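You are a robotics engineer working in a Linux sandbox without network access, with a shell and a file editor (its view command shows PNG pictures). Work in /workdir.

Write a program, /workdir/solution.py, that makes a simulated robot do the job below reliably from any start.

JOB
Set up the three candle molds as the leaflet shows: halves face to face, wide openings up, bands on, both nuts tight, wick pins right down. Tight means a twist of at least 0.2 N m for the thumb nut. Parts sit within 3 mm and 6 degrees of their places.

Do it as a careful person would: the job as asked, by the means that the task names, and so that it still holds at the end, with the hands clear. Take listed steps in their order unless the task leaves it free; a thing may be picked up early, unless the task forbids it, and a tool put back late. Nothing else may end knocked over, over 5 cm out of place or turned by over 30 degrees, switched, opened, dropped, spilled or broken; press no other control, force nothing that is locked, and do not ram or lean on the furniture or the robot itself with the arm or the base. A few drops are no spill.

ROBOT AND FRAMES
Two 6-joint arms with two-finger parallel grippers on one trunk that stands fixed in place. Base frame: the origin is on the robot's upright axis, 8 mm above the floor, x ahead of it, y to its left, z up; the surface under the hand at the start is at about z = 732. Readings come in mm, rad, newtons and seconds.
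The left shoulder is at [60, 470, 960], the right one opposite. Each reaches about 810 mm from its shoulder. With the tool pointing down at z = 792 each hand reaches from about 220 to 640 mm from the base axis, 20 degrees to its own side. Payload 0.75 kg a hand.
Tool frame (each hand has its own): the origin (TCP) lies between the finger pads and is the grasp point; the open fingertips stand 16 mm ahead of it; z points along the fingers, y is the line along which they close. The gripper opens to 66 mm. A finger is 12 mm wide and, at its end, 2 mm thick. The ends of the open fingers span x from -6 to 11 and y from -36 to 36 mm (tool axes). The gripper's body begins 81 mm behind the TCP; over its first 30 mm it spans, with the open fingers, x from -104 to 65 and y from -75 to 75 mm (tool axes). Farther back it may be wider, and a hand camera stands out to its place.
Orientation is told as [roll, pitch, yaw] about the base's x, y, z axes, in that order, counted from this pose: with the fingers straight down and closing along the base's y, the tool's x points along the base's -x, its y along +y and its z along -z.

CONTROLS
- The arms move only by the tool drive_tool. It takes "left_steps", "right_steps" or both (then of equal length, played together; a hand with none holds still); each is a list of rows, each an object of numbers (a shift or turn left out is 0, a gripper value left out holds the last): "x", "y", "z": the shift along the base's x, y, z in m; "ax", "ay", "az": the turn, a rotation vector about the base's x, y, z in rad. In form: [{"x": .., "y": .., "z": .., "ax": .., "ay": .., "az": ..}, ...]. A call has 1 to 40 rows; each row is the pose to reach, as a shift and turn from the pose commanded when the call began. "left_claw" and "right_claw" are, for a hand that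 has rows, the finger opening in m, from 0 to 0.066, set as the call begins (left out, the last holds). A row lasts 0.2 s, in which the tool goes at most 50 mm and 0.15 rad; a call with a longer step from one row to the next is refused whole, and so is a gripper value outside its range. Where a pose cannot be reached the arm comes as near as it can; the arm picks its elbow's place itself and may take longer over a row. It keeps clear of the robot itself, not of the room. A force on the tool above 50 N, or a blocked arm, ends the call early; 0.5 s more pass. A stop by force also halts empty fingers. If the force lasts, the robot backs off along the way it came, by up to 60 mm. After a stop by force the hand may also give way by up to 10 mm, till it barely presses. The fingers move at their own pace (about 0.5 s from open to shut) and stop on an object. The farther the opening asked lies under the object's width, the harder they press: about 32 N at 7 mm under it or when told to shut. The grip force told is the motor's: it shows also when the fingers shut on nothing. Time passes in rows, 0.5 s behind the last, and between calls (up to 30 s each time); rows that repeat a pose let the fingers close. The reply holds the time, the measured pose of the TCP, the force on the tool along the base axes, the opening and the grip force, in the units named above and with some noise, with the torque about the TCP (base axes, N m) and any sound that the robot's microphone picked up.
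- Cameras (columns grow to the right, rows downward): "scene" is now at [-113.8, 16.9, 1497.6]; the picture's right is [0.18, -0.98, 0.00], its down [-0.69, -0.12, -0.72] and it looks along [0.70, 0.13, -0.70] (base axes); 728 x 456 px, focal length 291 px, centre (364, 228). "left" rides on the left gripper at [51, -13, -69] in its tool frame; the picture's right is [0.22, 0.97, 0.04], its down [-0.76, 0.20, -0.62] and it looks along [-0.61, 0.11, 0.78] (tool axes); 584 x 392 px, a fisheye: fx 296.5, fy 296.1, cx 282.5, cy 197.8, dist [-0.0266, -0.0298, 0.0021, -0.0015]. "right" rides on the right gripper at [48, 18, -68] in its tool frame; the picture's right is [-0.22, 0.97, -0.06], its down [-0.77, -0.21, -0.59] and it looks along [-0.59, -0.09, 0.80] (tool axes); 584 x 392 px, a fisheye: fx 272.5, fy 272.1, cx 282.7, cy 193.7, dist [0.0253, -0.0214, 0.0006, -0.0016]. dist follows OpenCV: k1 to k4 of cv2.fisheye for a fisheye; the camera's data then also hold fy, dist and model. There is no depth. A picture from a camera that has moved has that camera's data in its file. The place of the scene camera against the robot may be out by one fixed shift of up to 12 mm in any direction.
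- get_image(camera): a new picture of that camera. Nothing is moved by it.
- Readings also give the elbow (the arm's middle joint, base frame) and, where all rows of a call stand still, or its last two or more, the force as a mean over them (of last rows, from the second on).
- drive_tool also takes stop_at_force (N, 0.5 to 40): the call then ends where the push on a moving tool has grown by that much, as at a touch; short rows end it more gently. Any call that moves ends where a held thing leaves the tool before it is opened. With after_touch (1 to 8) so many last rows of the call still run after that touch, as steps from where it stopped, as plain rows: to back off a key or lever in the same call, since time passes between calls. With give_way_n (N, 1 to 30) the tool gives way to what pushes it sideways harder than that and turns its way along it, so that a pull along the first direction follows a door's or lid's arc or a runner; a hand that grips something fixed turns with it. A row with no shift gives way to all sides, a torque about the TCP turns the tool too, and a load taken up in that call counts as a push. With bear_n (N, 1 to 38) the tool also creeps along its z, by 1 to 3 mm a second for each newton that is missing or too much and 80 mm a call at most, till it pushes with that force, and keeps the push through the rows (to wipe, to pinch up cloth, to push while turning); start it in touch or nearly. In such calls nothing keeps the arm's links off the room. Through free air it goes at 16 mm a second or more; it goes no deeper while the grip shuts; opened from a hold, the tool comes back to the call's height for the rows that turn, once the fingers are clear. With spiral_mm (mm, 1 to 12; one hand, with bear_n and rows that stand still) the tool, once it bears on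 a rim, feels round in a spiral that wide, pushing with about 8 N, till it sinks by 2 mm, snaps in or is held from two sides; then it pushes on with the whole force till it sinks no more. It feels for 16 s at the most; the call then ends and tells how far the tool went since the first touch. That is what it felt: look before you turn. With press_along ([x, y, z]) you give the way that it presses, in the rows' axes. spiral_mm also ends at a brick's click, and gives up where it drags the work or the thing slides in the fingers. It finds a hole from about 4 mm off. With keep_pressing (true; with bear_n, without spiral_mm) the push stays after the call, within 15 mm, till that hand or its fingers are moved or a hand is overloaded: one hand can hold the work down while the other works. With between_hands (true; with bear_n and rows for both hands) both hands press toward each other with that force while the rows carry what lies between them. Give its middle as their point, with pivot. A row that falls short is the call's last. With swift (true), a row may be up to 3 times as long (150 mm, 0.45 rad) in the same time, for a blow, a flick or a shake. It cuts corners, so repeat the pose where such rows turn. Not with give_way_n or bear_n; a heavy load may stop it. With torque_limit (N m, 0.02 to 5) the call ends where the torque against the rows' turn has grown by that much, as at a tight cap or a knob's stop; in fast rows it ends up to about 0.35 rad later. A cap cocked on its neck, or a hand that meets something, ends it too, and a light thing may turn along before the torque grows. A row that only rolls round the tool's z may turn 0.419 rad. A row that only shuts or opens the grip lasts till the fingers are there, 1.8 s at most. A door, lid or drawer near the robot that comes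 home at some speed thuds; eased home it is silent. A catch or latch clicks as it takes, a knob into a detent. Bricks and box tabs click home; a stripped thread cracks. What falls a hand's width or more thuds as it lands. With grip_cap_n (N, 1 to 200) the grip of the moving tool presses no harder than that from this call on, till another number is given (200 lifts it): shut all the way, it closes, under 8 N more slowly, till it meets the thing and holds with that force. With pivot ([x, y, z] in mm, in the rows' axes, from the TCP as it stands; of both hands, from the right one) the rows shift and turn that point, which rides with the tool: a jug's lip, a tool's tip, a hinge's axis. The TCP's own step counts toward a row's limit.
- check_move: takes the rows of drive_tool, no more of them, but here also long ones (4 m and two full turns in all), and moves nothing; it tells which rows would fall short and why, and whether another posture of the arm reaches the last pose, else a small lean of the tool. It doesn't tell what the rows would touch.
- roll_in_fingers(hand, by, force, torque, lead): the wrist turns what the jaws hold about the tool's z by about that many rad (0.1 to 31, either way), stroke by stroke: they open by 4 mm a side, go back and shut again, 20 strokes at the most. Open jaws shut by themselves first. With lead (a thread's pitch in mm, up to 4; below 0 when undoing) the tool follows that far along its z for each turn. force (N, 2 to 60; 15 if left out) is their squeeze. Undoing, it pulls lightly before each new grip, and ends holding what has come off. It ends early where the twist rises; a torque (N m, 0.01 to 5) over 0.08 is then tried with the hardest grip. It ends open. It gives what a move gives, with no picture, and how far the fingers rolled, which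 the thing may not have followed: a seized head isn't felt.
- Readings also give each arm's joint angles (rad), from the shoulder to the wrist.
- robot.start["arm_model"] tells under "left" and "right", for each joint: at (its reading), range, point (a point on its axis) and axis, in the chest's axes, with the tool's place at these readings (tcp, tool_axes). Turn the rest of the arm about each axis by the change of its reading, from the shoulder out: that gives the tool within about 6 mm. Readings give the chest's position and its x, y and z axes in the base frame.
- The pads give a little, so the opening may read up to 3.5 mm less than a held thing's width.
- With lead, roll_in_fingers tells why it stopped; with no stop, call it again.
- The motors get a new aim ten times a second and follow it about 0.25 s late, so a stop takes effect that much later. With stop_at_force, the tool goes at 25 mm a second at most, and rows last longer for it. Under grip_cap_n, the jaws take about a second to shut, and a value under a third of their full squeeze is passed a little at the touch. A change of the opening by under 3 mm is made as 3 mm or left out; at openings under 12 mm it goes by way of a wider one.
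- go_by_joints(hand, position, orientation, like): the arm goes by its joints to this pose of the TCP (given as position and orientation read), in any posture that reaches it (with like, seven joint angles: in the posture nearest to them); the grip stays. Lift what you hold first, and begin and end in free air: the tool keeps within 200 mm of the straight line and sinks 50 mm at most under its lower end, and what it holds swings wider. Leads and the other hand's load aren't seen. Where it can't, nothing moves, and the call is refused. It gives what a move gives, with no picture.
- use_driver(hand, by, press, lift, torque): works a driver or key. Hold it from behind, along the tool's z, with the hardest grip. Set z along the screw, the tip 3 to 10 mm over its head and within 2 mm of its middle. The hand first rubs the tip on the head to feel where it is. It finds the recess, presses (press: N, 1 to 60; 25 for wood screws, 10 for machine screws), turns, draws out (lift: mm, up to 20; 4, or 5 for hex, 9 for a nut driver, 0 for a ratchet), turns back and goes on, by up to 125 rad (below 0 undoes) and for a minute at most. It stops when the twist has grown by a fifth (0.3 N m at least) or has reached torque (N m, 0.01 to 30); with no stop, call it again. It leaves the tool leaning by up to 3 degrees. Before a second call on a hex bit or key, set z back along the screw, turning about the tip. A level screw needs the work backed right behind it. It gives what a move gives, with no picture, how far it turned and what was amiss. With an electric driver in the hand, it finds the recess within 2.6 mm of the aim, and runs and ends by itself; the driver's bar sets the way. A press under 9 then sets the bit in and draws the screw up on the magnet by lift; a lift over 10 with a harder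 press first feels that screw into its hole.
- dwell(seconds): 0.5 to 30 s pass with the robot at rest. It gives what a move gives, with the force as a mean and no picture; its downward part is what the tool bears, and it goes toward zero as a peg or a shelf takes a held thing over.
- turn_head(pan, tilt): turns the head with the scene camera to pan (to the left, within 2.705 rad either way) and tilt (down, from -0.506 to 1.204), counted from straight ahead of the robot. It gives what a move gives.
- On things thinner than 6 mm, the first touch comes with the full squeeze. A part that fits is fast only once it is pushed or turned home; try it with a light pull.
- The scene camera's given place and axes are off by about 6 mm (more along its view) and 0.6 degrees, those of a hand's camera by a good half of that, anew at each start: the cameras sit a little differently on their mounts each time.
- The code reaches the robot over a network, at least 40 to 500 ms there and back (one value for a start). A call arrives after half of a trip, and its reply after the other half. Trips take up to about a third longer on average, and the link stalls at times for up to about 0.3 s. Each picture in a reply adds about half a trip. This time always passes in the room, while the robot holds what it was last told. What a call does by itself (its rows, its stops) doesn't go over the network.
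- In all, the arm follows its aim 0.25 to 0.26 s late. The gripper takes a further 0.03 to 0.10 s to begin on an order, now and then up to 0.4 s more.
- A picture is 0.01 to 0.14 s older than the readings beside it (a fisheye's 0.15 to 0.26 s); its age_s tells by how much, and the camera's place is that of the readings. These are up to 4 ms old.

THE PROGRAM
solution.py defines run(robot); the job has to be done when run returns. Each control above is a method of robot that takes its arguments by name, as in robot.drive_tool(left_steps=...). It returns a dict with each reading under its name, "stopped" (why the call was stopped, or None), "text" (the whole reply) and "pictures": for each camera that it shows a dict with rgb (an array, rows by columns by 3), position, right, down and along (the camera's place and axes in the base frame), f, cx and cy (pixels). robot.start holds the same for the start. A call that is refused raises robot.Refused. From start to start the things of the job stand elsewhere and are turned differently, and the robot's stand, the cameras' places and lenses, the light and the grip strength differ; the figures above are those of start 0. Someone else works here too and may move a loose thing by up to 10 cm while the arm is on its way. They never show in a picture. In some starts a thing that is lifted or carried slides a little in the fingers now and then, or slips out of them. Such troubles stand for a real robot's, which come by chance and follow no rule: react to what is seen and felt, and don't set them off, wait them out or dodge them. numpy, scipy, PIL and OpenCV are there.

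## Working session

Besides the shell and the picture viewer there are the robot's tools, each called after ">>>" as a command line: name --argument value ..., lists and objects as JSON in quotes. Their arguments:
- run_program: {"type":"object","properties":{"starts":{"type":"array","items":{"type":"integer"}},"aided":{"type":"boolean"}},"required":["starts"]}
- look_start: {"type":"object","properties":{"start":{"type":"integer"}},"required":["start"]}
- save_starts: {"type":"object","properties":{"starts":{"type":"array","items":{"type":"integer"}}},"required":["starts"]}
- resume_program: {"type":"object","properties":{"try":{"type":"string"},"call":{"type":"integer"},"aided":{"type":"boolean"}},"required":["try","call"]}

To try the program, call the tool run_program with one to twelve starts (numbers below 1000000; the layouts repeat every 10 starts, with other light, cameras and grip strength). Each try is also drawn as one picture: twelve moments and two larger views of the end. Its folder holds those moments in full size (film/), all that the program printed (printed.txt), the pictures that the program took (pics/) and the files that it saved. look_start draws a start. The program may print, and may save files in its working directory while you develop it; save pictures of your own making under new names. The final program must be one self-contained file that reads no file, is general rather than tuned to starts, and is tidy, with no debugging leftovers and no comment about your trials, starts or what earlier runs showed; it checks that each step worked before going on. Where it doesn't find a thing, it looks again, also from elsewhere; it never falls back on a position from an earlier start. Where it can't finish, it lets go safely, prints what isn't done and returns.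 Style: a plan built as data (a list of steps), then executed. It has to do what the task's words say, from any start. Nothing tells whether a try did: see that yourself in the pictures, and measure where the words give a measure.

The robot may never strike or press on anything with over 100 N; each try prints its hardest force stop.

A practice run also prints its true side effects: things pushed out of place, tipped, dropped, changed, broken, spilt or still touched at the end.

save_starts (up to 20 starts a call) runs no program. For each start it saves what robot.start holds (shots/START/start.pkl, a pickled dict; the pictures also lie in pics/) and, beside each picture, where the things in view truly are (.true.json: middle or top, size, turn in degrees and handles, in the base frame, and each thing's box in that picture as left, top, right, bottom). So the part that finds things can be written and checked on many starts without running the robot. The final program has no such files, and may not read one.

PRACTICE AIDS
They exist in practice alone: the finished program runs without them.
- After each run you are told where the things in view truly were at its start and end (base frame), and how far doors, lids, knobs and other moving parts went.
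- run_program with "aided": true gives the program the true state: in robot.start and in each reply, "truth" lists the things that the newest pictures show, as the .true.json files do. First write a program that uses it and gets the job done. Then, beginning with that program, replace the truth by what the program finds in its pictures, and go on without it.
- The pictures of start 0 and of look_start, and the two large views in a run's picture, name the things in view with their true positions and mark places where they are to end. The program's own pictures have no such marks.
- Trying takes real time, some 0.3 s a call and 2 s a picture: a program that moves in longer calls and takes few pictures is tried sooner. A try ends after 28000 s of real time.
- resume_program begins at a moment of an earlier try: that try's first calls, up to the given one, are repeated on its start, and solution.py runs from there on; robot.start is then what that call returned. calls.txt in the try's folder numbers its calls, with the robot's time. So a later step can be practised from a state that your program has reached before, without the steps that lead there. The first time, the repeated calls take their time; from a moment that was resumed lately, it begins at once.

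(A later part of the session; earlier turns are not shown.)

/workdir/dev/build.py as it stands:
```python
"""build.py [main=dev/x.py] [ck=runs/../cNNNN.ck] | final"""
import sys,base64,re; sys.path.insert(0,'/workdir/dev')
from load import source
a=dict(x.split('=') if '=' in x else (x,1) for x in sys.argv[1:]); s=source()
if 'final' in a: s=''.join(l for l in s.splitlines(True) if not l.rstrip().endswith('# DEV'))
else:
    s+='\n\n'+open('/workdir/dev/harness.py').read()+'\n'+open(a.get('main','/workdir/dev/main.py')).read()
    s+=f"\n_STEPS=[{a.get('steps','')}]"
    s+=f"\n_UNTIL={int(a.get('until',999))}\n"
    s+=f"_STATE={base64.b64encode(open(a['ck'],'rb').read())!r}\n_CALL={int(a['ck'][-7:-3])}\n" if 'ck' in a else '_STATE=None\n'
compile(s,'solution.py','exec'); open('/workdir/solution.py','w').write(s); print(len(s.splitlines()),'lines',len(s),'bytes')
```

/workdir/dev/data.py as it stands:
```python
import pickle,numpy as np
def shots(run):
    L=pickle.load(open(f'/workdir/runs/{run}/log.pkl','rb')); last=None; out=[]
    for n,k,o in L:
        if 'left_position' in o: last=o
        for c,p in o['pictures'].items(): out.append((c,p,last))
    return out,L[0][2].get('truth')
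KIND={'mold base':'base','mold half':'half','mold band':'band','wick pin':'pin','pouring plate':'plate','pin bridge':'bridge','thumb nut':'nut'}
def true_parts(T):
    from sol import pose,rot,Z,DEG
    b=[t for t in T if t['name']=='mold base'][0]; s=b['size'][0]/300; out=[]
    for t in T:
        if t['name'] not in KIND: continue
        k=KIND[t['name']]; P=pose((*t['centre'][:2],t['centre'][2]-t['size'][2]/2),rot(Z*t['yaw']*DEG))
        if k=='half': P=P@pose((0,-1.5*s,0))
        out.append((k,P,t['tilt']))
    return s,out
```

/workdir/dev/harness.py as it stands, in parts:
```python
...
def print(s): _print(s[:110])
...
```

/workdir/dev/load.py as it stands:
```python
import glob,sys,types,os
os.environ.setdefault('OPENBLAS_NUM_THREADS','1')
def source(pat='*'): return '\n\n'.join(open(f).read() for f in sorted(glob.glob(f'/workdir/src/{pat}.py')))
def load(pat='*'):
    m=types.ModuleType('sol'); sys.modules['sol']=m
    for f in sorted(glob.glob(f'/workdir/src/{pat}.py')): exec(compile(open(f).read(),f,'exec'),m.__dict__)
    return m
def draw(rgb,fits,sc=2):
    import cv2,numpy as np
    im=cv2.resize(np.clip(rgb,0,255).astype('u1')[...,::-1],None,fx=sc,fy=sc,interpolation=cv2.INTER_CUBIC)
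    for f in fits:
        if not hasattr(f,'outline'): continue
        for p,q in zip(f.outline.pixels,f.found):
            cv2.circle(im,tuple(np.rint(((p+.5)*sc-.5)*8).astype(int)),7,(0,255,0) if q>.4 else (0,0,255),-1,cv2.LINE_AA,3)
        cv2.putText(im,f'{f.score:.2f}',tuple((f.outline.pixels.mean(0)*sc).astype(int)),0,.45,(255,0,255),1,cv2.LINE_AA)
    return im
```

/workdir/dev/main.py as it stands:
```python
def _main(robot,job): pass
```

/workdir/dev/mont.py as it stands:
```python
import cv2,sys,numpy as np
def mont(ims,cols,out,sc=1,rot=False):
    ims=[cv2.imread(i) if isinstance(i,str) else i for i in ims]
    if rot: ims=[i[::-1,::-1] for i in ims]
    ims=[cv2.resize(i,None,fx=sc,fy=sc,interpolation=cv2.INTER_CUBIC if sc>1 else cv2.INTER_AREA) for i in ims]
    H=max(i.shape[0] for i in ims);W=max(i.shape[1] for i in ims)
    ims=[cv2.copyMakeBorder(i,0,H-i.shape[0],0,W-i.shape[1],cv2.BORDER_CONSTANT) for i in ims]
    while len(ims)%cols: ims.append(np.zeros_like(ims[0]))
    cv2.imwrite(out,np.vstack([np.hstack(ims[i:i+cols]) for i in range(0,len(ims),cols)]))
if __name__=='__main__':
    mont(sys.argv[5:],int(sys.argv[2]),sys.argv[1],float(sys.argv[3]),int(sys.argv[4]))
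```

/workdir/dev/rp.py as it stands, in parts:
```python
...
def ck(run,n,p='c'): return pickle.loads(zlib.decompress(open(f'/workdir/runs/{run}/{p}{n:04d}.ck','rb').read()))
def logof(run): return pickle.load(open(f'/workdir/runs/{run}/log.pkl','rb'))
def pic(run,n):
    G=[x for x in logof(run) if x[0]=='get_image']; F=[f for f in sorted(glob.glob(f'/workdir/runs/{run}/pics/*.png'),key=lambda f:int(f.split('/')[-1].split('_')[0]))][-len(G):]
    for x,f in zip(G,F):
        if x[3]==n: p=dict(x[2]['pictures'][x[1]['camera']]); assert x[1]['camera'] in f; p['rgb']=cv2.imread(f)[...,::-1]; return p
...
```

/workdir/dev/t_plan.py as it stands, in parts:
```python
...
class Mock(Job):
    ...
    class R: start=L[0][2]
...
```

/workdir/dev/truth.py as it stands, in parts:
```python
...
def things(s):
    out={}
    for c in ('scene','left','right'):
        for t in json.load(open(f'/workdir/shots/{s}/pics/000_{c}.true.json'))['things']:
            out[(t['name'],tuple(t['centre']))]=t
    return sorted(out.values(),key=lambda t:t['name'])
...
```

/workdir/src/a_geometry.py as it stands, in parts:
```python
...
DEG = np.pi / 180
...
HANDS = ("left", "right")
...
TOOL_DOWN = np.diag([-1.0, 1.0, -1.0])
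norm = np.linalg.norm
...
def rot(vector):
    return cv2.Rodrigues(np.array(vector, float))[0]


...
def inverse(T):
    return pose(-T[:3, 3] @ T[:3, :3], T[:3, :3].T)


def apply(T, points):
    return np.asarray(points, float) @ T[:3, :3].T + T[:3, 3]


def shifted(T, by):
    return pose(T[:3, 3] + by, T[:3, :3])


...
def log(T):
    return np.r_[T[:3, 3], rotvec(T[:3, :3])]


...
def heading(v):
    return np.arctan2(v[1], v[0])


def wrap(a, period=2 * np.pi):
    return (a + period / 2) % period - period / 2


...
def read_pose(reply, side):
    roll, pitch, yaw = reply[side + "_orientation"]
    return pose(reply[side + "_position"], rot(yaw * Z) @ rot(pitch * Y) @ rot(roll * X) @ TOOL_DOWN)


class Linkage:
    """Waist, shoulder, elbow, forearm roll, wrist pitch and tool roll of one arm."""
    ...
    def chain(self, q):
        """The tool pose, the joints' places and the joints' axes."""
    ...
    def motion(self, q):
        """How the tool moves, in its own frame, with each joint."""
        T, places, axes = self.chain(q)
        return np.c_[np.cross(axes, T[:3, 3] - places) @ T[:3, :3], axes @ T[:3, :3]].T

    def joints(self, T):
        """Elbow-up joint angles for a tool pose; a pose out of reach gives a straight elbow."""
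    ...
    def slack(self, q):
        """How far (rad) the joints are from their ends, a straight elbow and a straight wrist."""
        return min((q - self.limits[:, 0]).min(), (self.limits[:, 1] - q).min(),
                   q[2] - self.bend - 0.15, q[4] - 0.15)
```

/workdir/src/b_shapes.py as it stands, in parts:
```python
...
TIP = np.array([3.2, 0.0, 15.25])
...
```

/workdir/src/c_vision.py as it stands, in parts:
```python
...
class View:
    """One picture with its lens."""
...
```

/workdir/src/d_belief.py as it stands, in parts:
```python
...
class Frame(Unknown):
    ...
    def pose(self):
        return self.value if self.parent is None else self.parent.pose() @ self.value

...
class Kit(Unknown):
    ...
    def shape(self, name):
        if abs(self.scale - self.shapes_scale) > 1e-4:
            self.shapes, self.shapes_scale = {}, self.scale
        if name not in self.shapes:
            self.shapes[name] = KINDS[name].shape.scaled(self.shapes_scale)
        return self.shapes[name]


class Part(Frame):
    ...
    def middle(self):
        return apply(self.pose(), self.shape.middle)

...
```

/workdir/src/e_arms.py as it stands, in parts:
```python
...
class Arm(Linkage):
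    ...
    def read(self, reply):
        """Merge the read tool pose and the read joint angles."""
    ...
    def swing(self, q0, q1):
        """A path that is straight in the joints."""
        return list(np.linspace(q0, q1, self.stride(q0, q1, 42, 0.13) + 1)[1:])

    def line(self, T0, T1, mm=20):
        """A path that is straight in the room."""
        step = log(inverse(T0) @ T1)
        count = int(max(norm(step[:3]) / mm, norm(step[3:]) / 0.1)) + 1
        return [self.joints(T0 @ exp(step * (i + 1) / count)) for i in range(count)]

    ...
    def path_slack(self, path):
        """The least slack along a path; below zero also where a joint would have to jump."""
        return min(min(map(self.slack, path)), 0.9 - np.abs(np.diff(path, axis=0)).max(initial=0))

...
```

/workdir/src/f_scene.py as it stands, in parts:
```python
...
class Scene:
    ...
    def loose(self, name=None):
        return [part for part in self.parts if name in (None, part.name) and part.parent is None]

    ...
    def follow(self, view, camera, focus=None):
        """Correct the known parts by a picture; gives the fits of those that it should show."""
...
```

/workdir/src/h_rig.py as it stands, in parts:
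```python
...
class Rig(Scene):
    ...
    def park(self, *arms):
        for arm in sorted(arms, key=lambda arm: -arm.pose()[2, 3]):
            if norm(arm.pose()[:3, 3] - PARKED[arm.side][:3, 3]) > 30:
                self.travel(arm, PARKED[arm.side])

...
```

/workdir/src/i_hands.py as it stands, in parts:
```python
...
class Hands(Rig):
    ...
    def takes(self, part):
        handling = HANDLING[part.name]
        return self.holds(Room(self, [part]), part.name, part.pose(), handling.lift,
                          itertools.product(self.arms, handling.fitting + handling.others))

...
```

```bash
cd /workdir && cat > /tmp/a.py <<'E'
import sys; sys.path.insert(0,'/workdir/dev')
from rp import *
for run,n0,n1 in (('021_start22',101,102),('021_start21',333,334),('021_start21',370,371)):
    j=ck(run,n0,'l'); arm=j.arms[0]; part=j.focus
    j.follow(View(pic(run,n0)),arm.camera,part)
    print(run,'tip in part',apply(inverse(part.value),TIP),'trim',arm.trim*1000)
    for name,k,r,n in logof(run):
        if n==n1:
            arm.read(r); print(len(k['left_steps']),'rows; part mid',part.middle(),'low',apply(part.pose(),part.shape.corners)[:,2].min()-j.kit.table,'up',part.pose()[:3,2],r['left_ft_force'],r['left_gripper_width'],r['left_grip_force'])
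    print([ (p.name,p.middle().round()) for p in j.parts if p.name in('half','base','plate','bridge')])
for run in ('021_start22','021_start21','021_start26','013_start0'):
    print(run,sorted(set(round(r['left_grip_force']) for _,_,r,_ in logof(run) if 'left_grip_force' in r)))
E
python3 /tmp/a.py; R=runs/021_start22; python3 dev/mont.py v/a.jpg 3 0.45 0 $R/o0101.jpg $R/o0339.jpg runs/021_start21/o0412.jpg
```

```text
021_start22 tip in part [-0.07  0.11 83.53] trim [ 3.38 -2.03  5.76 -4.01 -6.57  2.35]
23 rows; part mid [291.98 127.01 911.99] low 127.13690931978795 up [-0.01  0.01  1.  ] [1.7, -1.0, 0.7] 0.0 24.9
[('plate', array([456.,  29., 764.])), ('bridge', array([ 365., -125.,  757.])), ('base', array([262.,  15., 814.])), ('half', array([292., 127., 912.])), ('half', array([415., 227., 785.])), ('half', array([710., 278., 784.])), ('half', array([718., 198., 785.])), ('half', array([320., 351., 785.])), ('half', array([428., 417., 784.]))]
021_start21 tip in part [ 0.17 -5.83 85.74] trim [ 17.3  -40.67 -33.39 -80.    33.5   80.  ]
34 rows; part mid [357.4  591.99 906.7 ] low 131.91862190892596 up [0.01 0.02 1.  ] [-0.9, 1.5, -0.9] 0.0 25.6
[('plate', array([476., 130., 754.])), ('base', array([270.,  19., 804.])), ('half', array([281.,  19., 783.])), ('half', array([283., -67., 783.])), ('half', array([260.,  18., 783.])), ('half', array([280., 104., 783.])), ('half', array([259., 103., 783.])), ('half', array([357., 592., 907.]))]
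021_start21 tip in part [-0.29  0.05 77.46] trim [  2.42 -31.43 -22.07 -15.12  73.72  -6.88]
34 rows; part mid [313.83 492.81 871.9 ] low 97.34431175492443 up [ 0.57 -0.57  0.59] [-0.3, -0.1, -1.2] 0.0 23.7
[('plate', array([475., 130., 754.])), ('base', array([271.,  19., 804.])), ('half', array([282.,  20., 783.])), ('half', array([283., -67., 783.])), ('half', array([260.,  19., 783.])), ('half', array([281., 104., 783.])), ('half', array([259., 104., 783.])), ('half', array([314., 493., 872.]))]
021_start22 [0, 25, 32, 33, 34]
021_start21 [0, 1, 19, 24, 26, 32, 33, 34]
021_start26 [0, 32, 33, 34]
013_start0 [0, 31, 32]
```

View /workdir/v/a.jpg

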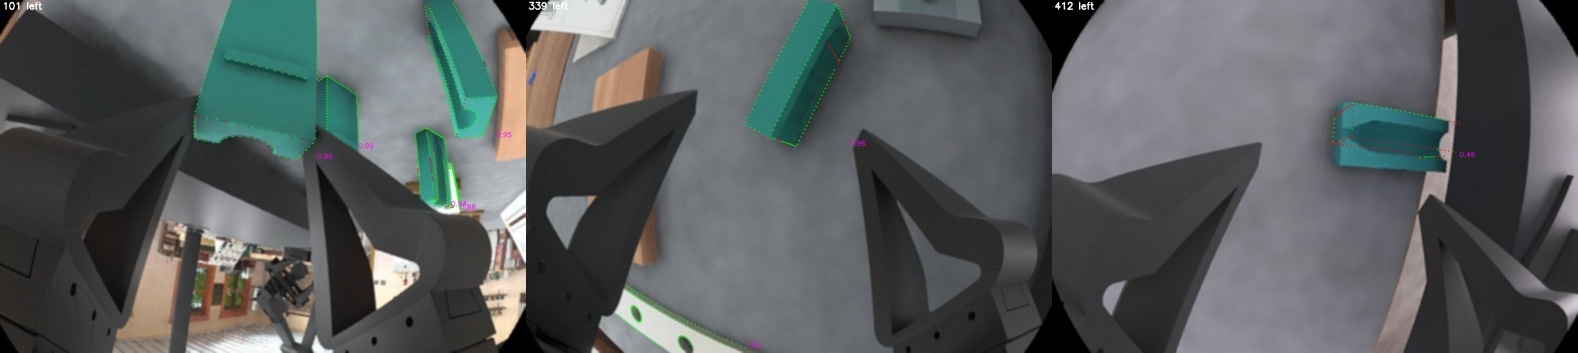

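```bash
cd /workdir && cat > /tmp/a.py <<'E'
import sys; sys.path.insert(0,'/workdir/dev')
from rp import *
import os
for run in ('011_start0','011_start3','012_start0','013_start0','015_start0','020_start0','021_start21','021_start22','021_start26'):
    seq=[];cur=None
    for f in sorted(glob.glob(f'/workdir/runs/{run}/l*.ck')):
        n=int(f[-7:-3])
        try: j=ck(run,n,'l')
        except Exception as e: continue
        held=[p for p in j.parts if p.parent in j.arms]
        if not held: cur=None; continue
        p=held[0]
        if cur is None: cur=[p.name,n,[]]; seq.append(cur)
        cur[2].append(apply(inverse(p.value),TIP)/j.kit.scale)
    print(run)
    for name,n,v in seq:
        v=np.array(v)
        print('  ',name,n,'z',v[:,2].round(1)[:7],'r',np.hypot(v[:,0],v[:,1]).round(1)[:7])
E
python3 /tmp/a.py 2>&1 | cut -c1-150
```

```text
011_start0
011_start3
012_start0
   band 293 z [7.2 6.7] r [0.6 0.6]
013_start0
   band 293 z [6.9 5.4] r [0.6 0.3]
   band 320 z [6.  5.3] r [0.9 0.7]
   band 344 z [7.  7.1] r [1.1 0.7]
   plate 364 z [2.7 2.5 2.5] r [0.9 0.7 0.7]
   bridge 388 z [16.6 16.7 14.9 15.8 15.9] r [0.9 0.7 0.5 0.2 0.3]
015_start0
   pin 423 z [126.4 124.6 124.8 124.4] r [1.8 3.5 2.8 4.7]
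   nut 459 z [6.8 6.4 7.2] r [3.1 3.7 4.2]
020_start0
   nut 422 z [7.6 6.5] r [0.5 0.9]
   nut 456 z [8.6 7.9] r [1.  0.7]
   nut 472 z [6.1 3.7 3.5] r [3.6 4.2 4.1]
   nut 561 z [6.6 7.1] r [0.7 1.4]
   nut 576 z [6.7 6.8 6.9 6.5] r [3.3 4.1 4.2 4. ]
021_start21
   nut 40 z [7.  6.5] r [2.3 2.7]
   half 165 z [84.3 82.9 85.5] r [7.9 6.4 6.4]
   half 201 z [80.4 80.8] r [1.9 1.4]
   half 226 z [77.7 76.8] r [16.2 16.1]
   half 252 z [82.9 82. ] r [5.6 4.9]
   half 273 z [81.2 80.5 80.6 80.7] r [1.7 1.5 1.5 1.4]
   half 312 z [77.1 78.1] r [2.2 0.8]
   half 333 z [87.1] r [8.9]
   half 370 z [78.4] r [0.2]
021_start22
   half 42 z [80.4 80.2] r [0.2 0.3]
   half 59 z [81.5 82.2] r [1.1 1.3]
   half 101 z [82.1] r [0.9]
   half 123 z [80.5 80.1 79.9] r [0.7 0.3 0.1]
   half 149 z [81.  81.  80.9] r [0.2 0.6 0.5]
   half 175 z [78.3 78.2] r [15.9 16.6]
   half 197 z [80.7 80.3] r [0.8 0.2]
   half 214 z [80.8 80.1 83.4] r [0.2 0.4 0.6]
   half 239 z [78.9 78.7] r [15.8 15.7]
   half 277 z [81.7 80.9 80.6] r [1.8 1.9 2.1]
   plate 308 z [1.3 1.2] r [0.3 0.5]
021_start26
   bridge 40 z [15.1 14.8] r [0.1 0.3]
   half 141 z [81.1 81.  86. ] r [0.7 0.4 0.8]
   half 171 z [80.3 80. ] r [2.1 0.1]
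   half 207 z [74.2 74.6 74.8] r [16.9 17.6 17.8]
   half 235 z [78.9 79.1 79.1] r [0.7 0.3 0.3]
   half 269 z [78.8 79.1 84.1 84.5 84.4 84.4] r [0.7 1.1 1.6 0.9 1.2 1.2]
```

```bash
cd /workdir && grep -e carry -e 'stud grip' -e TEXT runs/021_start26/trace.txt | cut -c1-110; cat > /tmp/a.py <<'E'
import sys; sys.path.insert(0,'/workdir/dev')
from rp import *
for run,n0,n1 in (('021_start26',54,59),('021_start26',83,88),('021_start21',56,60),('021_start21',85,88)):
    print(run)
    for name,k,r,n in logof(run):
        if n0<=n<=n1 and 'right_steps' in k and 'left_steps' in k:
            s=k['right_steps'][-1]
            print(n,len(k['right_steps']),'cmd',(1000*np.array([s['x'],s['y'],s['z']])).round(),'R',r['right_position'],r['right_ft_force'],np.delete(r['right_joint angles'],2)[1:3],'L',r['left_position'],r['left_ft_force'])
E
python3 /tmp/a.py
```

```text
46 123s   stud grip left 0.94 [0.5 0.5 -0.7]
46 123s   stud grip right 1.00 [0.2 0.7 -0.7]
56 147s   carry [-5.9 -1.0 -35.8] [-5.5 -0.6 -39.7]
57 148s   carry [-2.3 -1.4 -30.7] [-4.0 -0.8 -36.5]
58 150s TEXT stopped in row 3 (right hand): the arm was blocked; the commanded pose is now the measured one
71 188s   stud grip left 0.96 [0.5 0.5 -0.7]
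71 188s   stud grip right 1.00 [0.2 0.7 -0.7]
85 215s   carry [-5.1 -0.2 -13.3] [-6.1 -2.3 -18.7]
86 216s   carry [-0.0 1.1 -1.9] [-0.5 -1.5 -11.4]
87 217s TEXT stopped in row 4 (right hand): the arm was blocked; the commanded pose is now the measured one
100 256s   stud grip left 1.00 [-0.1 -0.7 -0.7]
100 256s   stud grip right 1.00 [0.7 -0.1 -0.7]
114 284s   carry [-6.8 -1.0 -13.6] [-4.2 -4.5 -18.5]
115 285s   carry [-6.5 -2.0 -8.7] [-3.3 -5.5 -12.3]
116 287s   carry [2.5 -3.5 -2.1] [1.7 -5.9 -12.8]
117 290s   carry [4.8 -2.0 2.2] [6.7 -4.1 -6.2]
118 292s   carry [4.2 -1.1 2.9] [8.4 -2.3 -3.7]
119 294s   carry [4.6 -1.5 0.2] [8.6 -2.2 -7.0]
120 296s   carry [9.4 -0.8 -1.1] [15.1 -1.2 -4.8]
021_start26
55 4 cmd [0. 0. 0.] R [544.7, -16.0, 875.9] [0.9, 0.0, 0.0] [0.83 1.09] L [609.7, 254.5, 874.6] [-1.5, 2.3, 0.9]
56 7 cmd [-2. -1. 57.] R [539.2, -15.5, 892.7] [5.6, 5.6, -8.6] [0.82 1.03] L [602.9, 253.5, 893.3] [4.3, -3.8, -8.4]
57 2 cmd [ 5. -3. 14.] R [540.7, -15.7, 895.8] [7.3, 4.8, -10.0] [0.82 1.02] L [606.6, 253.1, 898.3] [8.0, -5.5, -10.0]
58 10 cmd [-71. -30.  -4.] R [531.1, -19.8, 877.5] [-4.8, -2.6, -2.3] [0.82 1.09] L [590.5, 250.3, 878.8] [-2.8, 2.5, -5.1]
59 10 cmd [ -5.   1. -21.] R [534.0, -17.7, 876.9] [-4.4, -4.2, 9.6] [0.83 1.06] L [593.3, 252.1, 876.3] [-4.2, 4.6, 6.2]
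021_start26
84 4 cmd [0. 0. 0.] R [528.9, -18.5, 867.9] [3.6, 2.5, -0.2] [0.8  1.17] L [586.8, 255.3, 873.6] [4.9, -3.3, 0.3]
85 7 cmd [-5. -1. 62.] R [522.8, -18.9, 913.4] [0.6, 0.3, -6.9] [0.73 1.14] L [581.6, 254.1, 916.0] [1.5, -0.8, -6.6]
86 2 cmd [ 9. -2. 18.] R [528.3, -18.1, 920.9] [3.3, 3.2, -6.9] [0.73 1.12] L [586.7, 255.4, 927.4] [1.9, -1.1, -6.8]
87 9 cmd [-69. -25.  -4.] R [507.6, -25.1, 881.3] [-3.0, -2.8, -4.0] [0.73 1.23] L [559.6, 246.8, 911.9] [-3.7, 1.4, -3.7]
88 10 cmd [ -5.  -3. -24.] R [506.1, -25.7, 868.8] [-0.1, -0.5, -1.3] [0.76 1.23] L [556.5, 245.2, 903.5] [-2.6, 2.2, -3.5]
021_start21
56 4 cmd [0. 0. 0.] R [628.6, -35.6, 856.7] [0.3, -0.5, 0.1] [0.99 0.84] L [632.7, 232.6, 854.8] [-3.8, 1.0, 1.9]
57 7 cmd [-3. -0. 56.] R [622.6, -34.3, 873.0] [6.8, 6.1, -6.3] [0.99 0.76] L [625.6, 233.5, 874.0] [3.8, -2.2, -9.7]
58 2 cmd [ 3. -5.  7.] R [624.3, -34.0, 872.8] [13.9, 13.6, -7.5] [0.99 0.77] L [628.4, 233.9, 876.9] [6.9, -5.0, -10.9]
59 11 cmd [-93. -20.   3.] R [613.4, -33.9, 857.4] [-5.5, -4.5, -2.1] [0.98 0.84] L [615.6, 233.3, 859.0] [-4.6, 2.4, -3.7]
60 10 cmd [ -5.   4. -20.] R [617.4, -32.4, 856.1] [-5.0, -5.4, 7.4] [1.   0.81] L [618.6, 234.7, 854.7] [-5.8, 3.5, 5.9]
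021_start21
85 4 cmd [0. 0. 0.] R [618.5, -31.3, 859.9] [2.8, 1.3, 0.8] [0.96 0.9 ] L [614.8, 235.4, 849.3] [5.6, -2.7, -0.3]
86 7 cmd [-3. -3. 58.] R [611.9, -32.3, 893.5] [1.9, 2.5, -5.8] [0.91 0.87] L [608.8, 234.9, 890.2] [0.0, -1.0, -7.3]
87 2 cmd [ 4. -3. 18.] R [616.1, -33.7, 912.0] [1.8, 2.1, -5.0] [0.89 0.86] L [615.9, 233.8, 907.8] [1.9, -2.3, -6.5]
88 11 cmd [-91. -17. -13.] R [527.2, -52.4, 913.8] [3.9, 4.8, -4.6] [0.58 1.43] L [526.2, 214.2, 911.3] [3.6, -3.5, -6.0]
```

```bash
cd /workdir && cat dev/t_plan.py; cat > /tmp/b.py <<'E'
import sys; sys.path.insert(0,'/workdir/dev')
from rp import *
for run,n in (('021_start22',364),('021_start26',326)):
    fs=[int(f[-7:-3]) for f in sorted(glob.glob(f'/workdir/runs/{run}/l*.ck'))]; n=max(x for x in fs if x<=n)
    j=ck(run,n,'l'); p=j.loose('half')[0]
    print(run,p.pose()[:3].T,j.walls and j.walls[0].corners[[0,4],:2])
    for h in list(j.takes(p).values())[:8]: print(h.arm.side,round(h.rating,2),h.grip.point,h.grip.width,h.grip.R[:,2],h.grip.merit)
E
python3 /tmp/b.py
```

```text
"""Planner only: perfect arms and knowledge."""
import sys,time,pickle,collections,traceback; sys.path.insert(0,'dev')
from load import *; m=load(); from sol import *
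from data import *; from truth import things
np.set_printoptions(precision=1,suppress=True,linewidth=220,legacy='1.25')
V='-v' in sys.argv; lines=[]
def note(*a):
    s=' '.join(f'{x:.2f}' if isinstance(x,float) else str(x) for x in a); lines.append(s)
    if V and not s.startswith(('  sink','  settled','  home','  rel','  carry','  width','  rests','  doubt')): print(s)
m.note=note; m.snapshot=m.overlay=m.checkpoint=lambda *a:0
NUTS=[[(435,-160),(312,-270)],[(418,-108),(368,-142)],[(486,-304),(286,-240)],[(481,-257),(400,-303)],[(530,-218),(402,-32)],[(440,-184),(308,-156)],[(520,340),(462,-176)],[(500,-148),(348,-58)],[(588,-214),(494,-248)],[(392,-248),(325,-154)]]
class G:
    score=share=1; extent=500
    def good(s): return True
    def merit(s): return 1
class Mock(Job):
    rows=calls=pics=0
    def call(s,*a,**k): return {'text':'twist','stopped':None,'fingers rolled':1}
    def play(s,c,*a,**k):
        s.calls+=1; s.rows+=max(map(len,c.values()))
        for a,p in c.items(): a.reading=a.reading+p[-1]-a.command
    def move(s,paths,openings=None,gain=0):
        s.calls+=1; s.rows+=max(map(len,paths.values()))+1
        for a,p in paths.items(): a.reading=p[-1]
        for a,o in (openings or {}).items(): a.opening=min(o,66)
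    def set_fingers(s,o,*a,**k):
        s.calls+=1; s.rows+=4
        for a,w in o.items(): a.opening=min(w,66) or s.w
    def pick(s,p,h,*a): s.w=h.grip.width*s.kit.scale; super().pick(p,h,*a); s.w=8
    def look(s,arm,focus=None):
        s.pics+=1; s.belief.cov*=0.02; return None,collections.defaultdict(G,{p:G() for p in s.parts})
    def confirm(s,p,a=None): p.value=s.seat_pose(p.seat); return super().confirm(p,a)
    def try_turns(s,*a): return G()
    def overview(s): s.park(*s.arms); s.pics+=1; return s.view
    def table_tones(s):
        t=super().table_tones(); t[(t[...,0]<.05)&(t[...,0]>-1)&(GRID[...,0]<600)]=0; return t
for st in [int(a) for a in sys.argv[1:] if a!='-v']:
    L=pickle.load(open(f'runs/005_start{st%10}/log.pkl','rb')); S,_=shots(f'005_start{st%10}'); sc,parts=true_parts(things(st%10))
    class R: start=L[0][2]
    j=Mock(R); j.w=8; z=[P for k,P,_ in parts if k=='base'][0][2,3]; j.kit.value[:2]=sc,z; rng=np.random.default_rng(st); lines.clear()
    parts=[p for p in parts if p[0]!='nut']+[('nut',pose((*n,z)),0) for n in NUTS[st%10]]
    for k,P,_ in parts:
        if any(q.name==k and norm(q.value[:3,3]-P[:3,3])<10 for q in j.parts): continue
        p=Part(j.kit,k,P); p.trust=3; j.parts.append(p)
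    if st>=10:
        for p in j.parts:
            if p.name in('half','band','nut','bridge'):
                for _ in range(50):
                    T=shifted(p.value,np.r_[rng.uniform(-70,70,2),0])@pose(R=rot(rng.uniform(-1,1)*(.3 if p.name=='bridge' else 3.2)*Z))
                    d=cKDTree(np.vstack([q.cloud()[:,:2] for q in j.parts if q is not p])).query(p.cloud(T)[:,:2])[0].min()
                    if d>(30 if p.name!='half' else 15) and 255<T[0,3]<max(p.value[0,3],500)+1: p.value=T; break
    j.view=View([p for c,p,r in S if c=='scene'][1]); j.head=Frame(j.belief,None,j.view.given,spread(9,.6))
    j.sweep=lambda *a,**k:0; j.picture=lambda c:None; m.find_mount=lambda s,g:g
    t=time.time(); out=[]
    for i,step in enumerate(PLAN):
        note('==',step.title); n=len(lines)
        if step.action in (Job.tighten,): continue
        try: step.action(j,*[step.seat]*bool(step.seat))
        except Trouble as e: out.append(f'FAIL[{step.title}: {e}]'); break
        out.append('+'.join(l.split('] ')[1][0].upper()+l.split('rating ')[1][:4].lstrip('0') for l in lines[n:] if l.startswith('pick'))+'!'*sum('route merit' in l for l in lines[n:]))
    print(st,len(j.parts),f'cpu {time.time()-t:.0f} sim {j.rows*.2+j.calls*.8:.0f} pics {j.pics}',*out,flush=True)
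if V:
    def show(H): return [(h.arm.side[0],round(h.rating,2),int(angle(h.grip.R[:,2],-Z)/DEG+.5),int(heading(h.grip.R[:,2])/DEG),'ab'[int(h.grip.R[2,0]<=0)]) for h in H.values()]
    seat=step.seat; n=seat.name
    print('leaves',show(j.holds(Room(j),n,j.base.pose()@j.seat_pose(seat),seat.entry+12,itertools.product(j.arms,HANDLING[n].fitting))))
    for p in j.loose(n): print(p.middle(),heading(p.pose()[:3,0])/DEG,show(j.takes(p)))
021_start22 [[ -0.01   0.01   1.  ]
 [ -0.95   0.32  -0.01]
 [ -0.32  -0.95   0.  ]
 [356.29 263.13 759.18]] [[ 669.78 -304.6 ]
 [ 662.1   135.55]]
left 0.15 [16.  0. 79.] 19 [-0.98  0.   -0.17] 0.5774999999999999
021_start26 [[  0.98  -0.2   -0.  ]
 [  0.2    0.98  -0.  ]
 [  0.     0.     1.  ]
 [760.62 309.55 747.26]] [[ 714.3 -155.9]
 [ 775.1  276.7]]
```

```bash
cd /workdir && cat > /tmp/a.py <<'E'
import sys; sys.path.insert(0,'/workdir/dev')
from rp import *
for run,rng in (('021_start26',[*range(55,59),*range(84,88),*range(113,118)]),('021_start21',[*range(56,60),*range(85,90)]),('021_start22',range(76,81))):
    L=logof(run); K={s:Linkage(L[0][2],s) for s in HANDS}; print(run,ck(run,rng[0]-0 if 0 else int(sorted(glob.glob(f'/workdir/runs/{run}/c*.ck'))[2][-7:-3])).kit.scale)
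    C={}
    for name,k,r,n in L:
        if n in rng:
            out=[]
            for s in HANDS[::-1]:
                T=read_pose(r,s); q=K[s].joints(T); J=K[s].motion(q); R=T[:3,:3]
                tau=J.T@np.r_[R.T@r[s+'_ft_force']/1000,R.T@r[s+'_ft_torque']]
                st=k[s+'_steps'][-1]
                if k.get(s+'_claw')==0: C[s]=T
                C[s]=pose(C[s][:3,3]+1000*np.array([st['x'],st['y'],st['z']]),rot([st['ax'],st['ay'],st['az']])@C[s][:3,:3])
                _,pl,_=K[s].chain(q)
                out+=[s[0],'r',norm((np.vstack([pl[2:4],T[:3,3]])-K[s].shoulder)[:,:2],axis=1).round().astype(int),'tau',tau[1:3].round(1),'lag',(1000*(K[s].joints(C[s])-q))[1:3].round().astype(int)]
            print(n,*out)
E
python3 /tmp/a.py
```

```text
021_start26 1.00552001930679
55 r r [262 543 664] tau [ 0.  -0.1] lag [0 0] l r [268 554 590] tau [-0.2  0.4] lag [0 0]
56 r r [260 549 660] tau [5.1 1.6] lag [-69  20] l r [267 559 584] tau [4.2 1.2] lag [-81   4]
57 r r [260 549 661] tau [6. 2.] lag [-87  27] l r [267 560 588] tau [5.1 1. ] lag [-101   12]
58 r r [259 543 652] tau [1.9 2.1] lag [-328  404] l r [267 555 574] tau [3.1 2.2] lag [-282  271]
84 r r [257 533 651] tau [-0.2 -1. ] lag [0 0] l r [259 540 569] tau [-0.6 -1.4] lag [0 0]
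85 r r [245 532 646] tau [4.4 2.6] lag [-28   6] l r [249 539 565] tau [3.4 1.4] lag [-25   7]
86 r r [244 532 651] tau [4.5 1.9] lag [-46  13] l r [248 541 569] tau [3.6 1.5] lag [-33  21]
87 r r [245 522 631] tau [2.8 2.5] lag [-267  293] l r [243 529 547] tau [2.4 2.2] lag [-137  181]
113 r r [271 557 632] tau [-0.  -0.1] lag [0 0] l r [249 524 541] tau [-0.7 -0.2] lag [0 0]
114 r r [262 554 628] tau [3.6 1.4] lag [-42  13] l r [236 521 534] tau [3.6 1.8] lag [-42  -8]
115 r r [261 555 628] tau [3.1 1.1] lag [-41  19] l r [235 521 535] tau [4.1 2. ] lag [-45 -12]
116 r r [225 503 571] tau [ 1.7 -0.8] lag [-24  24] l r [185 454 491] tau [3.5 1.1] lag [-36   4]
117 r r [185 449 518] tau [2.5 0. ] lag [-15  16] l r [134 385 446] tau [3.1 1.1] lag [-29   6]
021_start21 1.0008874133044792
56 r r [284 574 716] tau [-0.2 -0.2] lag [0 0] l r [248 525 620] tau [-0.7  0.5] lag [0 0]
57 r r [283 578 712] tau [3.4 0.6] lag [-72  33] l r [245 530 613] tau [5.4 2.2] lag [-76   4]
58 r r [283 578 713] tau [ 3.5 -0.9] lag [-92  49] l r [245 531 615] tau [6.  1.8] lag [-94   8]
59 r r [282 572 705] tau [2.2 2.4] lag [-410  584] l r [244 525 604] tau [2.7 2.7] lag [-337  367]
85 r r [280 567 710] tau [-0.8 -0.9] lag [0 0] l r [239 510 602] tau [-0.7 -1.9] lag [0 0]
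86 r r [273 567 704] tau [3.7 1.7] lag [-36   3] l r [228 512 597] tau [4.3 2.5] lag [-34   6]
87 r r [270 565 707] tau [3.3 1.6] lag [-37   8] l r [223 509 604] tau [4. 2.] lag [-32   3]
88 r r [213 485 627] tau [2.8 0.4] lag [-19  11] l r [172 443 532] tau [3.2 0.9] lag [-12  10]
89 r r [161 410 547] tau [2.5 0.7] lag [-2  8] l r [132 390 470] tau [2.7 0.9] lag [-1 11]
021_start22 1.0214716682052893
76 r r [224 476 594] tau [-1.1  0.3] lag [0 0] l r [264 543 588] tau [-0.2 -0.4] lag [0 0]
77 r r [207 477 589] tau [4.  2.5] lag [-44 -11] l r [255 544 585] tau [4.  2.1] lag [-30 -12]
78 r r [204 478 593] tau [4.4 2.7] lag [-49  -1] l r [253 544 587] tau [4.2 2.1] lag [-37  -2]
79 r r [167 429 537] tau [3.4 1.1] lag [-40  10] l r [202 476 529] tau [3.  0.5] lag [-22  -1]
80 r r [139 392 485] tau [3.2 1. ] lag [-36  11] l r [158 416 475] tau [2.8 0.5] lag [-14   7]
```

```bash
cd /workdir && A=runs/021_start21; B=runs/021_start26; ls $B/o00[4-7]*.jpg | xargs -n1 basename | tr '\n' ' '; python3 dev/mont.py v/a.jpg 3 0.45 0 $A/o0049.jpg $A/o0050.jpg $A/o0067.jpg $B/o0049.jpg $B/o0050.jpg $B/o0066.jpg; grep -h leaflet $A/trace.txt $B/trace.txt
```

```text
o0040.jpg o0042.jpg o0049.jpg o0050.jpg o0066.jpg o0069.jpg o0071.jpg o0074.jpg o0075.jpg 7 9s leaflet [759.4 -133.9 788.0 193.8]
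7 8s leaflet [714.3 -155.9 775.1 276.7]
```

View /workdir/v/a.jpg

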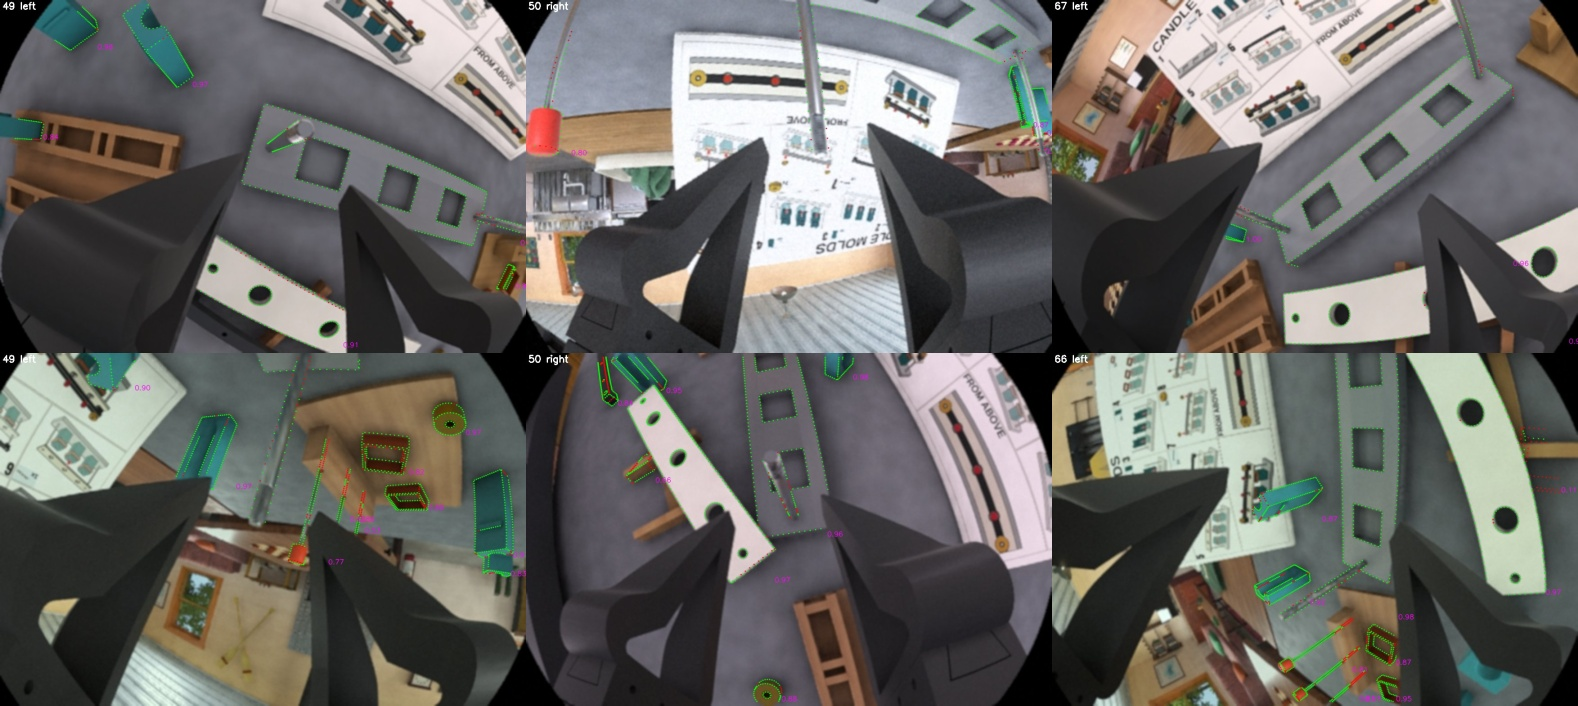

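```bash
cd /workdir && cat > /tmp/a.py <<'E'
import sys; sys.path.insert(0,'/workdir/dev')
from rp import *
from data import *; from truth import things
for st in range(20):
    sc,parts=true_parts(things(st))
    B=[P for k,P,_ in parts if k=='base'][0]; Pl=[P for k,P,_ in parts if k=='plate']; Br=[P for k,P,_ in parts if k=='bridge']
    s=sorted(apply(B,sc*np.array([(-135,0,0),(135,0,0)])),key=lambda p:-p[1])
    f=lambda P:(P[:2,3].round().astype(int),int(wrap(heading(P[:,0])-np.pi/2,np.pi)/DEG))
    print(st,round(sc,3),'base',*f(B),'reach',int(norm(s[0][:2]-(60,470))),int(norm(s[1][:2]-(60,-470))),'plate',*(f(Pl[0]) if Pl else ''),'bridge',*(f(Br[0]) if Br else ''))
for d in sorted(glob.glob('/workdir/runs/*/log.pkl')):
    try: L=pickle.load(open(d,'rb'))
    except Exception: continue
    w=[-x[2]['left_ft_force'][2]-x[2]['right_ft_force'][2] for x in L if 'left_ft_force' in x[2] and 4<x[2]['left_gripper_width']<10 and 4<x[2]['right_gripper_width']<10]
    if w: print(d.split('/')[3],np.round(w,1)[:9])
E
python3 /tmp/a.py; python3 dev/mont.py v/a.jpg 4 0.3 0 $(for s in 21 22 24 26; do ls runs/021_start$s/o000[67].jpg | tail -1; done) >/dev/null; cat dev/top.py
```

```text
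0 0.96 base [582  75] -2 reach 589 663 plate [440  36] -4 bridge [372  61] -5
1 1.003 base [636  99] 0 reach 624 719 plate [479 130] -20 bridge [420 158] -27
2 1.02 base [549  -9] 4 reach 588 594 plate [456  26] 15 bridge [ 364 -127] -9
3 1.017 base [568  20] 4 reach 588 626 plate [490 -15] 8 bridge [327 113] -10
4 0.997 base [533 200] 5 reach 478 724 plate [417 182] -15 bridge [296  60] 18
5 0.937 base [546  66] -3 reach 565 630 plate [462  55] 0 bridge [317  20] 4
6 1.007 base [579 121] -13 reach 593 668 plate [451 104] 15 bridge [349  27] -8
7 1.073 base [592 153] -11 reach 586 696 plate [472 160] 2 bridge [400 128] 10
8 1.033 base [635  86] 0 reach 624 709 plate [485  82] 6 bridge [364 -50] 4
9 0.99 base [578  53] 0 reach 592 646 plate [482  22] 4 bridge [392  42] 7
10 0.96 base [582  75] -2 reach 589 663 plate [440  36] -4 bridge [372  61] -5
11 1.003 base [636  99] 0 reach 624 719 plate [479 130] -20 bridge [420 158] -27
12 1.02 base [549  -9] 4 reach 588 594 plate [456  26] 15 bridge [ 364 -127] -9
13 1.017 base [568  20] 4 reach 588 626 plate [490 -15] 8 bridge [327 113] -10
14 0.997 base [533 200] 5 reach 478 724 plate [417 182] -15 bridge [296  60] 18
15 0.937 base [546  67] -3 reach 565 631 plate [462  56] 0 bridge [317  20] 4
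16 1.007 base [579 121] -13 reach 593 668 plate [451 104] 15 bridge [349  27] -8
17 1.073 base [592 153] -11 reach 586 696 plate [472 160] 2 bridge [400 128] 10
18 1.033 base [635  86] 0 reach 624 709 plate [485  82] 6 bridge [364 -50] 4
19 0.99 base [578  53] 0 reach 592 646 plate [482  22] 4 bridge [392  42] 7
007_start0 [-5.2 12.9 12.2 10.1  9.9  5.6  1.4]
011_start0 [-0.2 11.3 11.1 10.1 10.5 11.1 11.   6.   0.6]
011_start3 [-2.3 13.5 11.8 10.5 11.4 12.1 11.   5.4  2.5]
021_start21 [ -2.   16.   18.4   5.8 -13.3  -0.5  13.1  11.5  10.6]
021_start22 [-2.8 14.3 15.2 12.8 13.3 11.5 12.2  6.2  1.5]
021_start26 [ -0.9  17.   20.    7.4 -15.8  -0.1  13.5  13.7   7.7]
import sys; sys.path.insert(0,'dev')
from load import *; m=load(); from sol import *
from data import *; from mont import mont
ims=[]
for st in range(10):
    S,T=shots(f'005_start{st}'); s,parts=true_parts(T); z=[P for k,P,_ in parts if k=='base'][0][2,3]
    sc=[p for c,p,r in S if c=='scene']; v=View(sc[int(sys.argv[1])])
    xs=np.arange(860,140,-2.); ys=np.arange(680,-560,-2.); G=np.stack([*np.meshgrid(xs,ys,indexing='ij'),np.full((len(xs),len(ys)),z)],-1)
    im=np.clip(v.sample(v.rgb,v.project(apply(inverse(v.given),G))),0,255).astype('u1')[...,::-1].copy()
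    px=lambda x,y:(int((680-y)/2),int((860-x)/2))
    for y in(470,-470): cv2.circle(im,px(60,y),570//2,(0,255,255),1)
    for x in range(200,900,100): cv2.line(im,px(x,680),px(x,660),(0,0,255),1); cv2.circle(im,px(x,0),1,(0,0,255),-1)
    cv2.putText(im,str(st),(10,20),0,.7,(0,0,255),2); ims.append(im)
    print(st,round(s,2),[(k,P[:2,3].round(),round(heading(P[:3,0])/DEG)%180) for k,P,_ in parts if k in('base','plate','bridge')])
mont(ims,3,'v/a.png')
```

```bash
cd /workdir && sed -e 's/-2\.)/-2.5)/g; s#/2)#/2.5)#g; s#570//2#int(640/2.5)#; s/mont(ims,3/mont(ims,4/; s/np.arange(860,140/np.arange(860,190/; s/np.arange(680,-560/np.arange(680,-480/' dev/top.py > /tmp/top.py && python3 /tmp/top.py 1 >/dev/null
```

```text
(no output)
```

View /workdir/v/a.png

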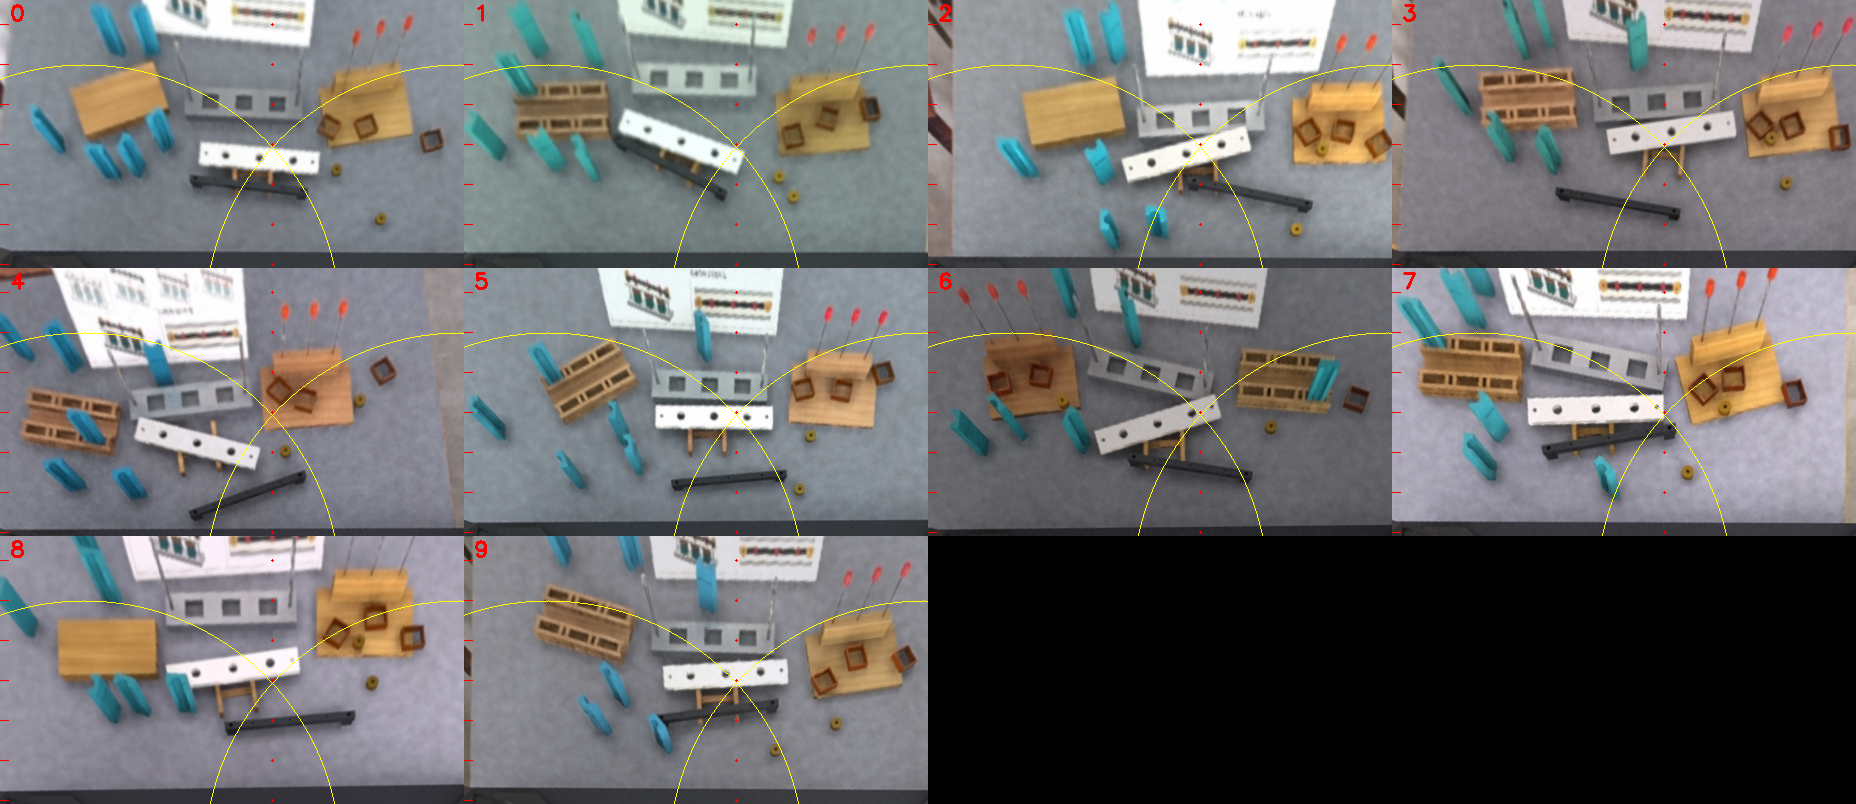

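```bash
cd /workdir && cat > dev/x_probe.py <<'E'
def _main(robot,job):
    import re
    job.park(*job.arms); rng=np.random.default_rng(1); out=[]
    arm=job.arms[0]; keep=arm.command.copy()
    def probe(path,tag):
        rows=arm.rows(path[:40]); arm.command=keep
        try: t=robot.r.check_move(left_steps=rows)['text']
        except robot.Refused as e: t='REF '+str(e)
        out.append((tag,path[:40],t))
    def tool(p,lean):
        return pose(p,rot(rng.uniform(-3.2,3.2)*Z)@rot(rng.uniform(0,lean)*Y)@TOOL_DOWN@rot(rng.uniform(-3.2,3.2)*Z))
    while len(out)<120:
        q=arm.joints(tool((rng.uniform(150,330),rng.uniform(300,640),rng.uniform(880,1060)),1.3))
        if arm.slack(q)>0.05: probe(arm.swing(keep,q),'self')
    while len(out)<260:
        T=tool((rng.uniform(195,330),rng.uniform(-50,330),745),1.1); P=shifted(T,170*Z)
        down=arm.line(P,T,9); path=list(np.linspace(keep,arm.joints(P),21)[1:])+down
        if arm.path_slack(path)>0.05: probe(path,'slab')
    _pk.dump(out,open('probe.pkl','wb'))
E
python3 dev/build.py main=dev/x_probe.py until=0
```

```text
2265 lines 109675 bytes
```

>>> run_program --starts '[0]' --aided true

```text
start 0: the program ran to its end; ended at 82 s after 262 calls; force stops 0; side effects: none; picture: runs/022_start0/film.png
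truly, at the start (base frame, mm): mold base middle [582.0, 75.0, 803.0], turned -92.0 degrees; mold half middle [728.0, 307.0, 775.0], turned -81.0 degrees; mold half middle [488.0, 536.0, 775.0], turned 11.0 degrees; mold half middle [490.0, 269.0, 775.0], turned -49.0 degrees; mold half middle [728.0, 394.0, 775.0], turned -105.0 degrees; mold half middle [416.0, 403.0, 775.0], turned -94.0 degrees; mold half middle [429.0, 338.0, 775.0], turned -24.0 degrees; mold band middle [528.0, -135.0, 747.0], turned 62.0 degrees; wick pin middle [608.0, -167.0, 806.0], turned -91.0 degrees; mold band middle [529.0, -225.0, 747.0], turned -69.0 degrees; wick pin middle [631.0, -218.0, 806.0], turned -80.0 degrees; mold band middle [500.0, -392.0, 739.0], turned 105.0 degrees; wick pin middle [640.0, -274.0, 806.0], turned -100.0 degrees; pouring plate middle [440.0, 36.0, 757.0], turned 85.0 degrees; pin bridge middle [372.0, 61.0, 752.0], turned 84.0 degrees; thumb nut middle [424.0, -155.0, 739.0], turned 19.0 degrees
truly, at the end (base frame, mm): mold base middle [582.0, 75.0, 803.0], turned -92.0 degrees; mold half middle [728.0, 307.0, 775.0], turned -81.0 degrees; mold half middle [488.0, 536.0, 775.0], turned 11.0 degrees; mold half middle [490.0, 269.0, 775.0], turned -49.0 degrees; mold half middle [728.0, 394.0, 775.0], turned -105.0 degrees; mold half middle [416.0, 403.0, 775.0], turned -94.0 degrees; mold half middle [429.0, 338.0, 775.0], turned -24.0 degrees; mold band middle [528.0, -135.0, 747.0], turned 62.0 degrees; wick pin middle [608.0, -167.0, 806.0], turned -91.0 degrees; mold band middle [529.0, -225.0, 747.0], turned -69.0 degrees; wick pin middle [631.0, -218.0, 806.0], turned -80.0 degrees; mold band middle [500.0, -392.0, 739.0], turned 105.0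 degrees; wick pin middle [640.0, -274.0, 806.0], turned -100.0 degrees; pouring plate middle [440.0, 36.0, 757.0], turned 85.0 degrees; pin bridge middle [372.0, 61.0, 752.0], turned 84.0 degrees; thumb nut middle [424.0, -155.0, 739.0], turned 19.0 degrees
```

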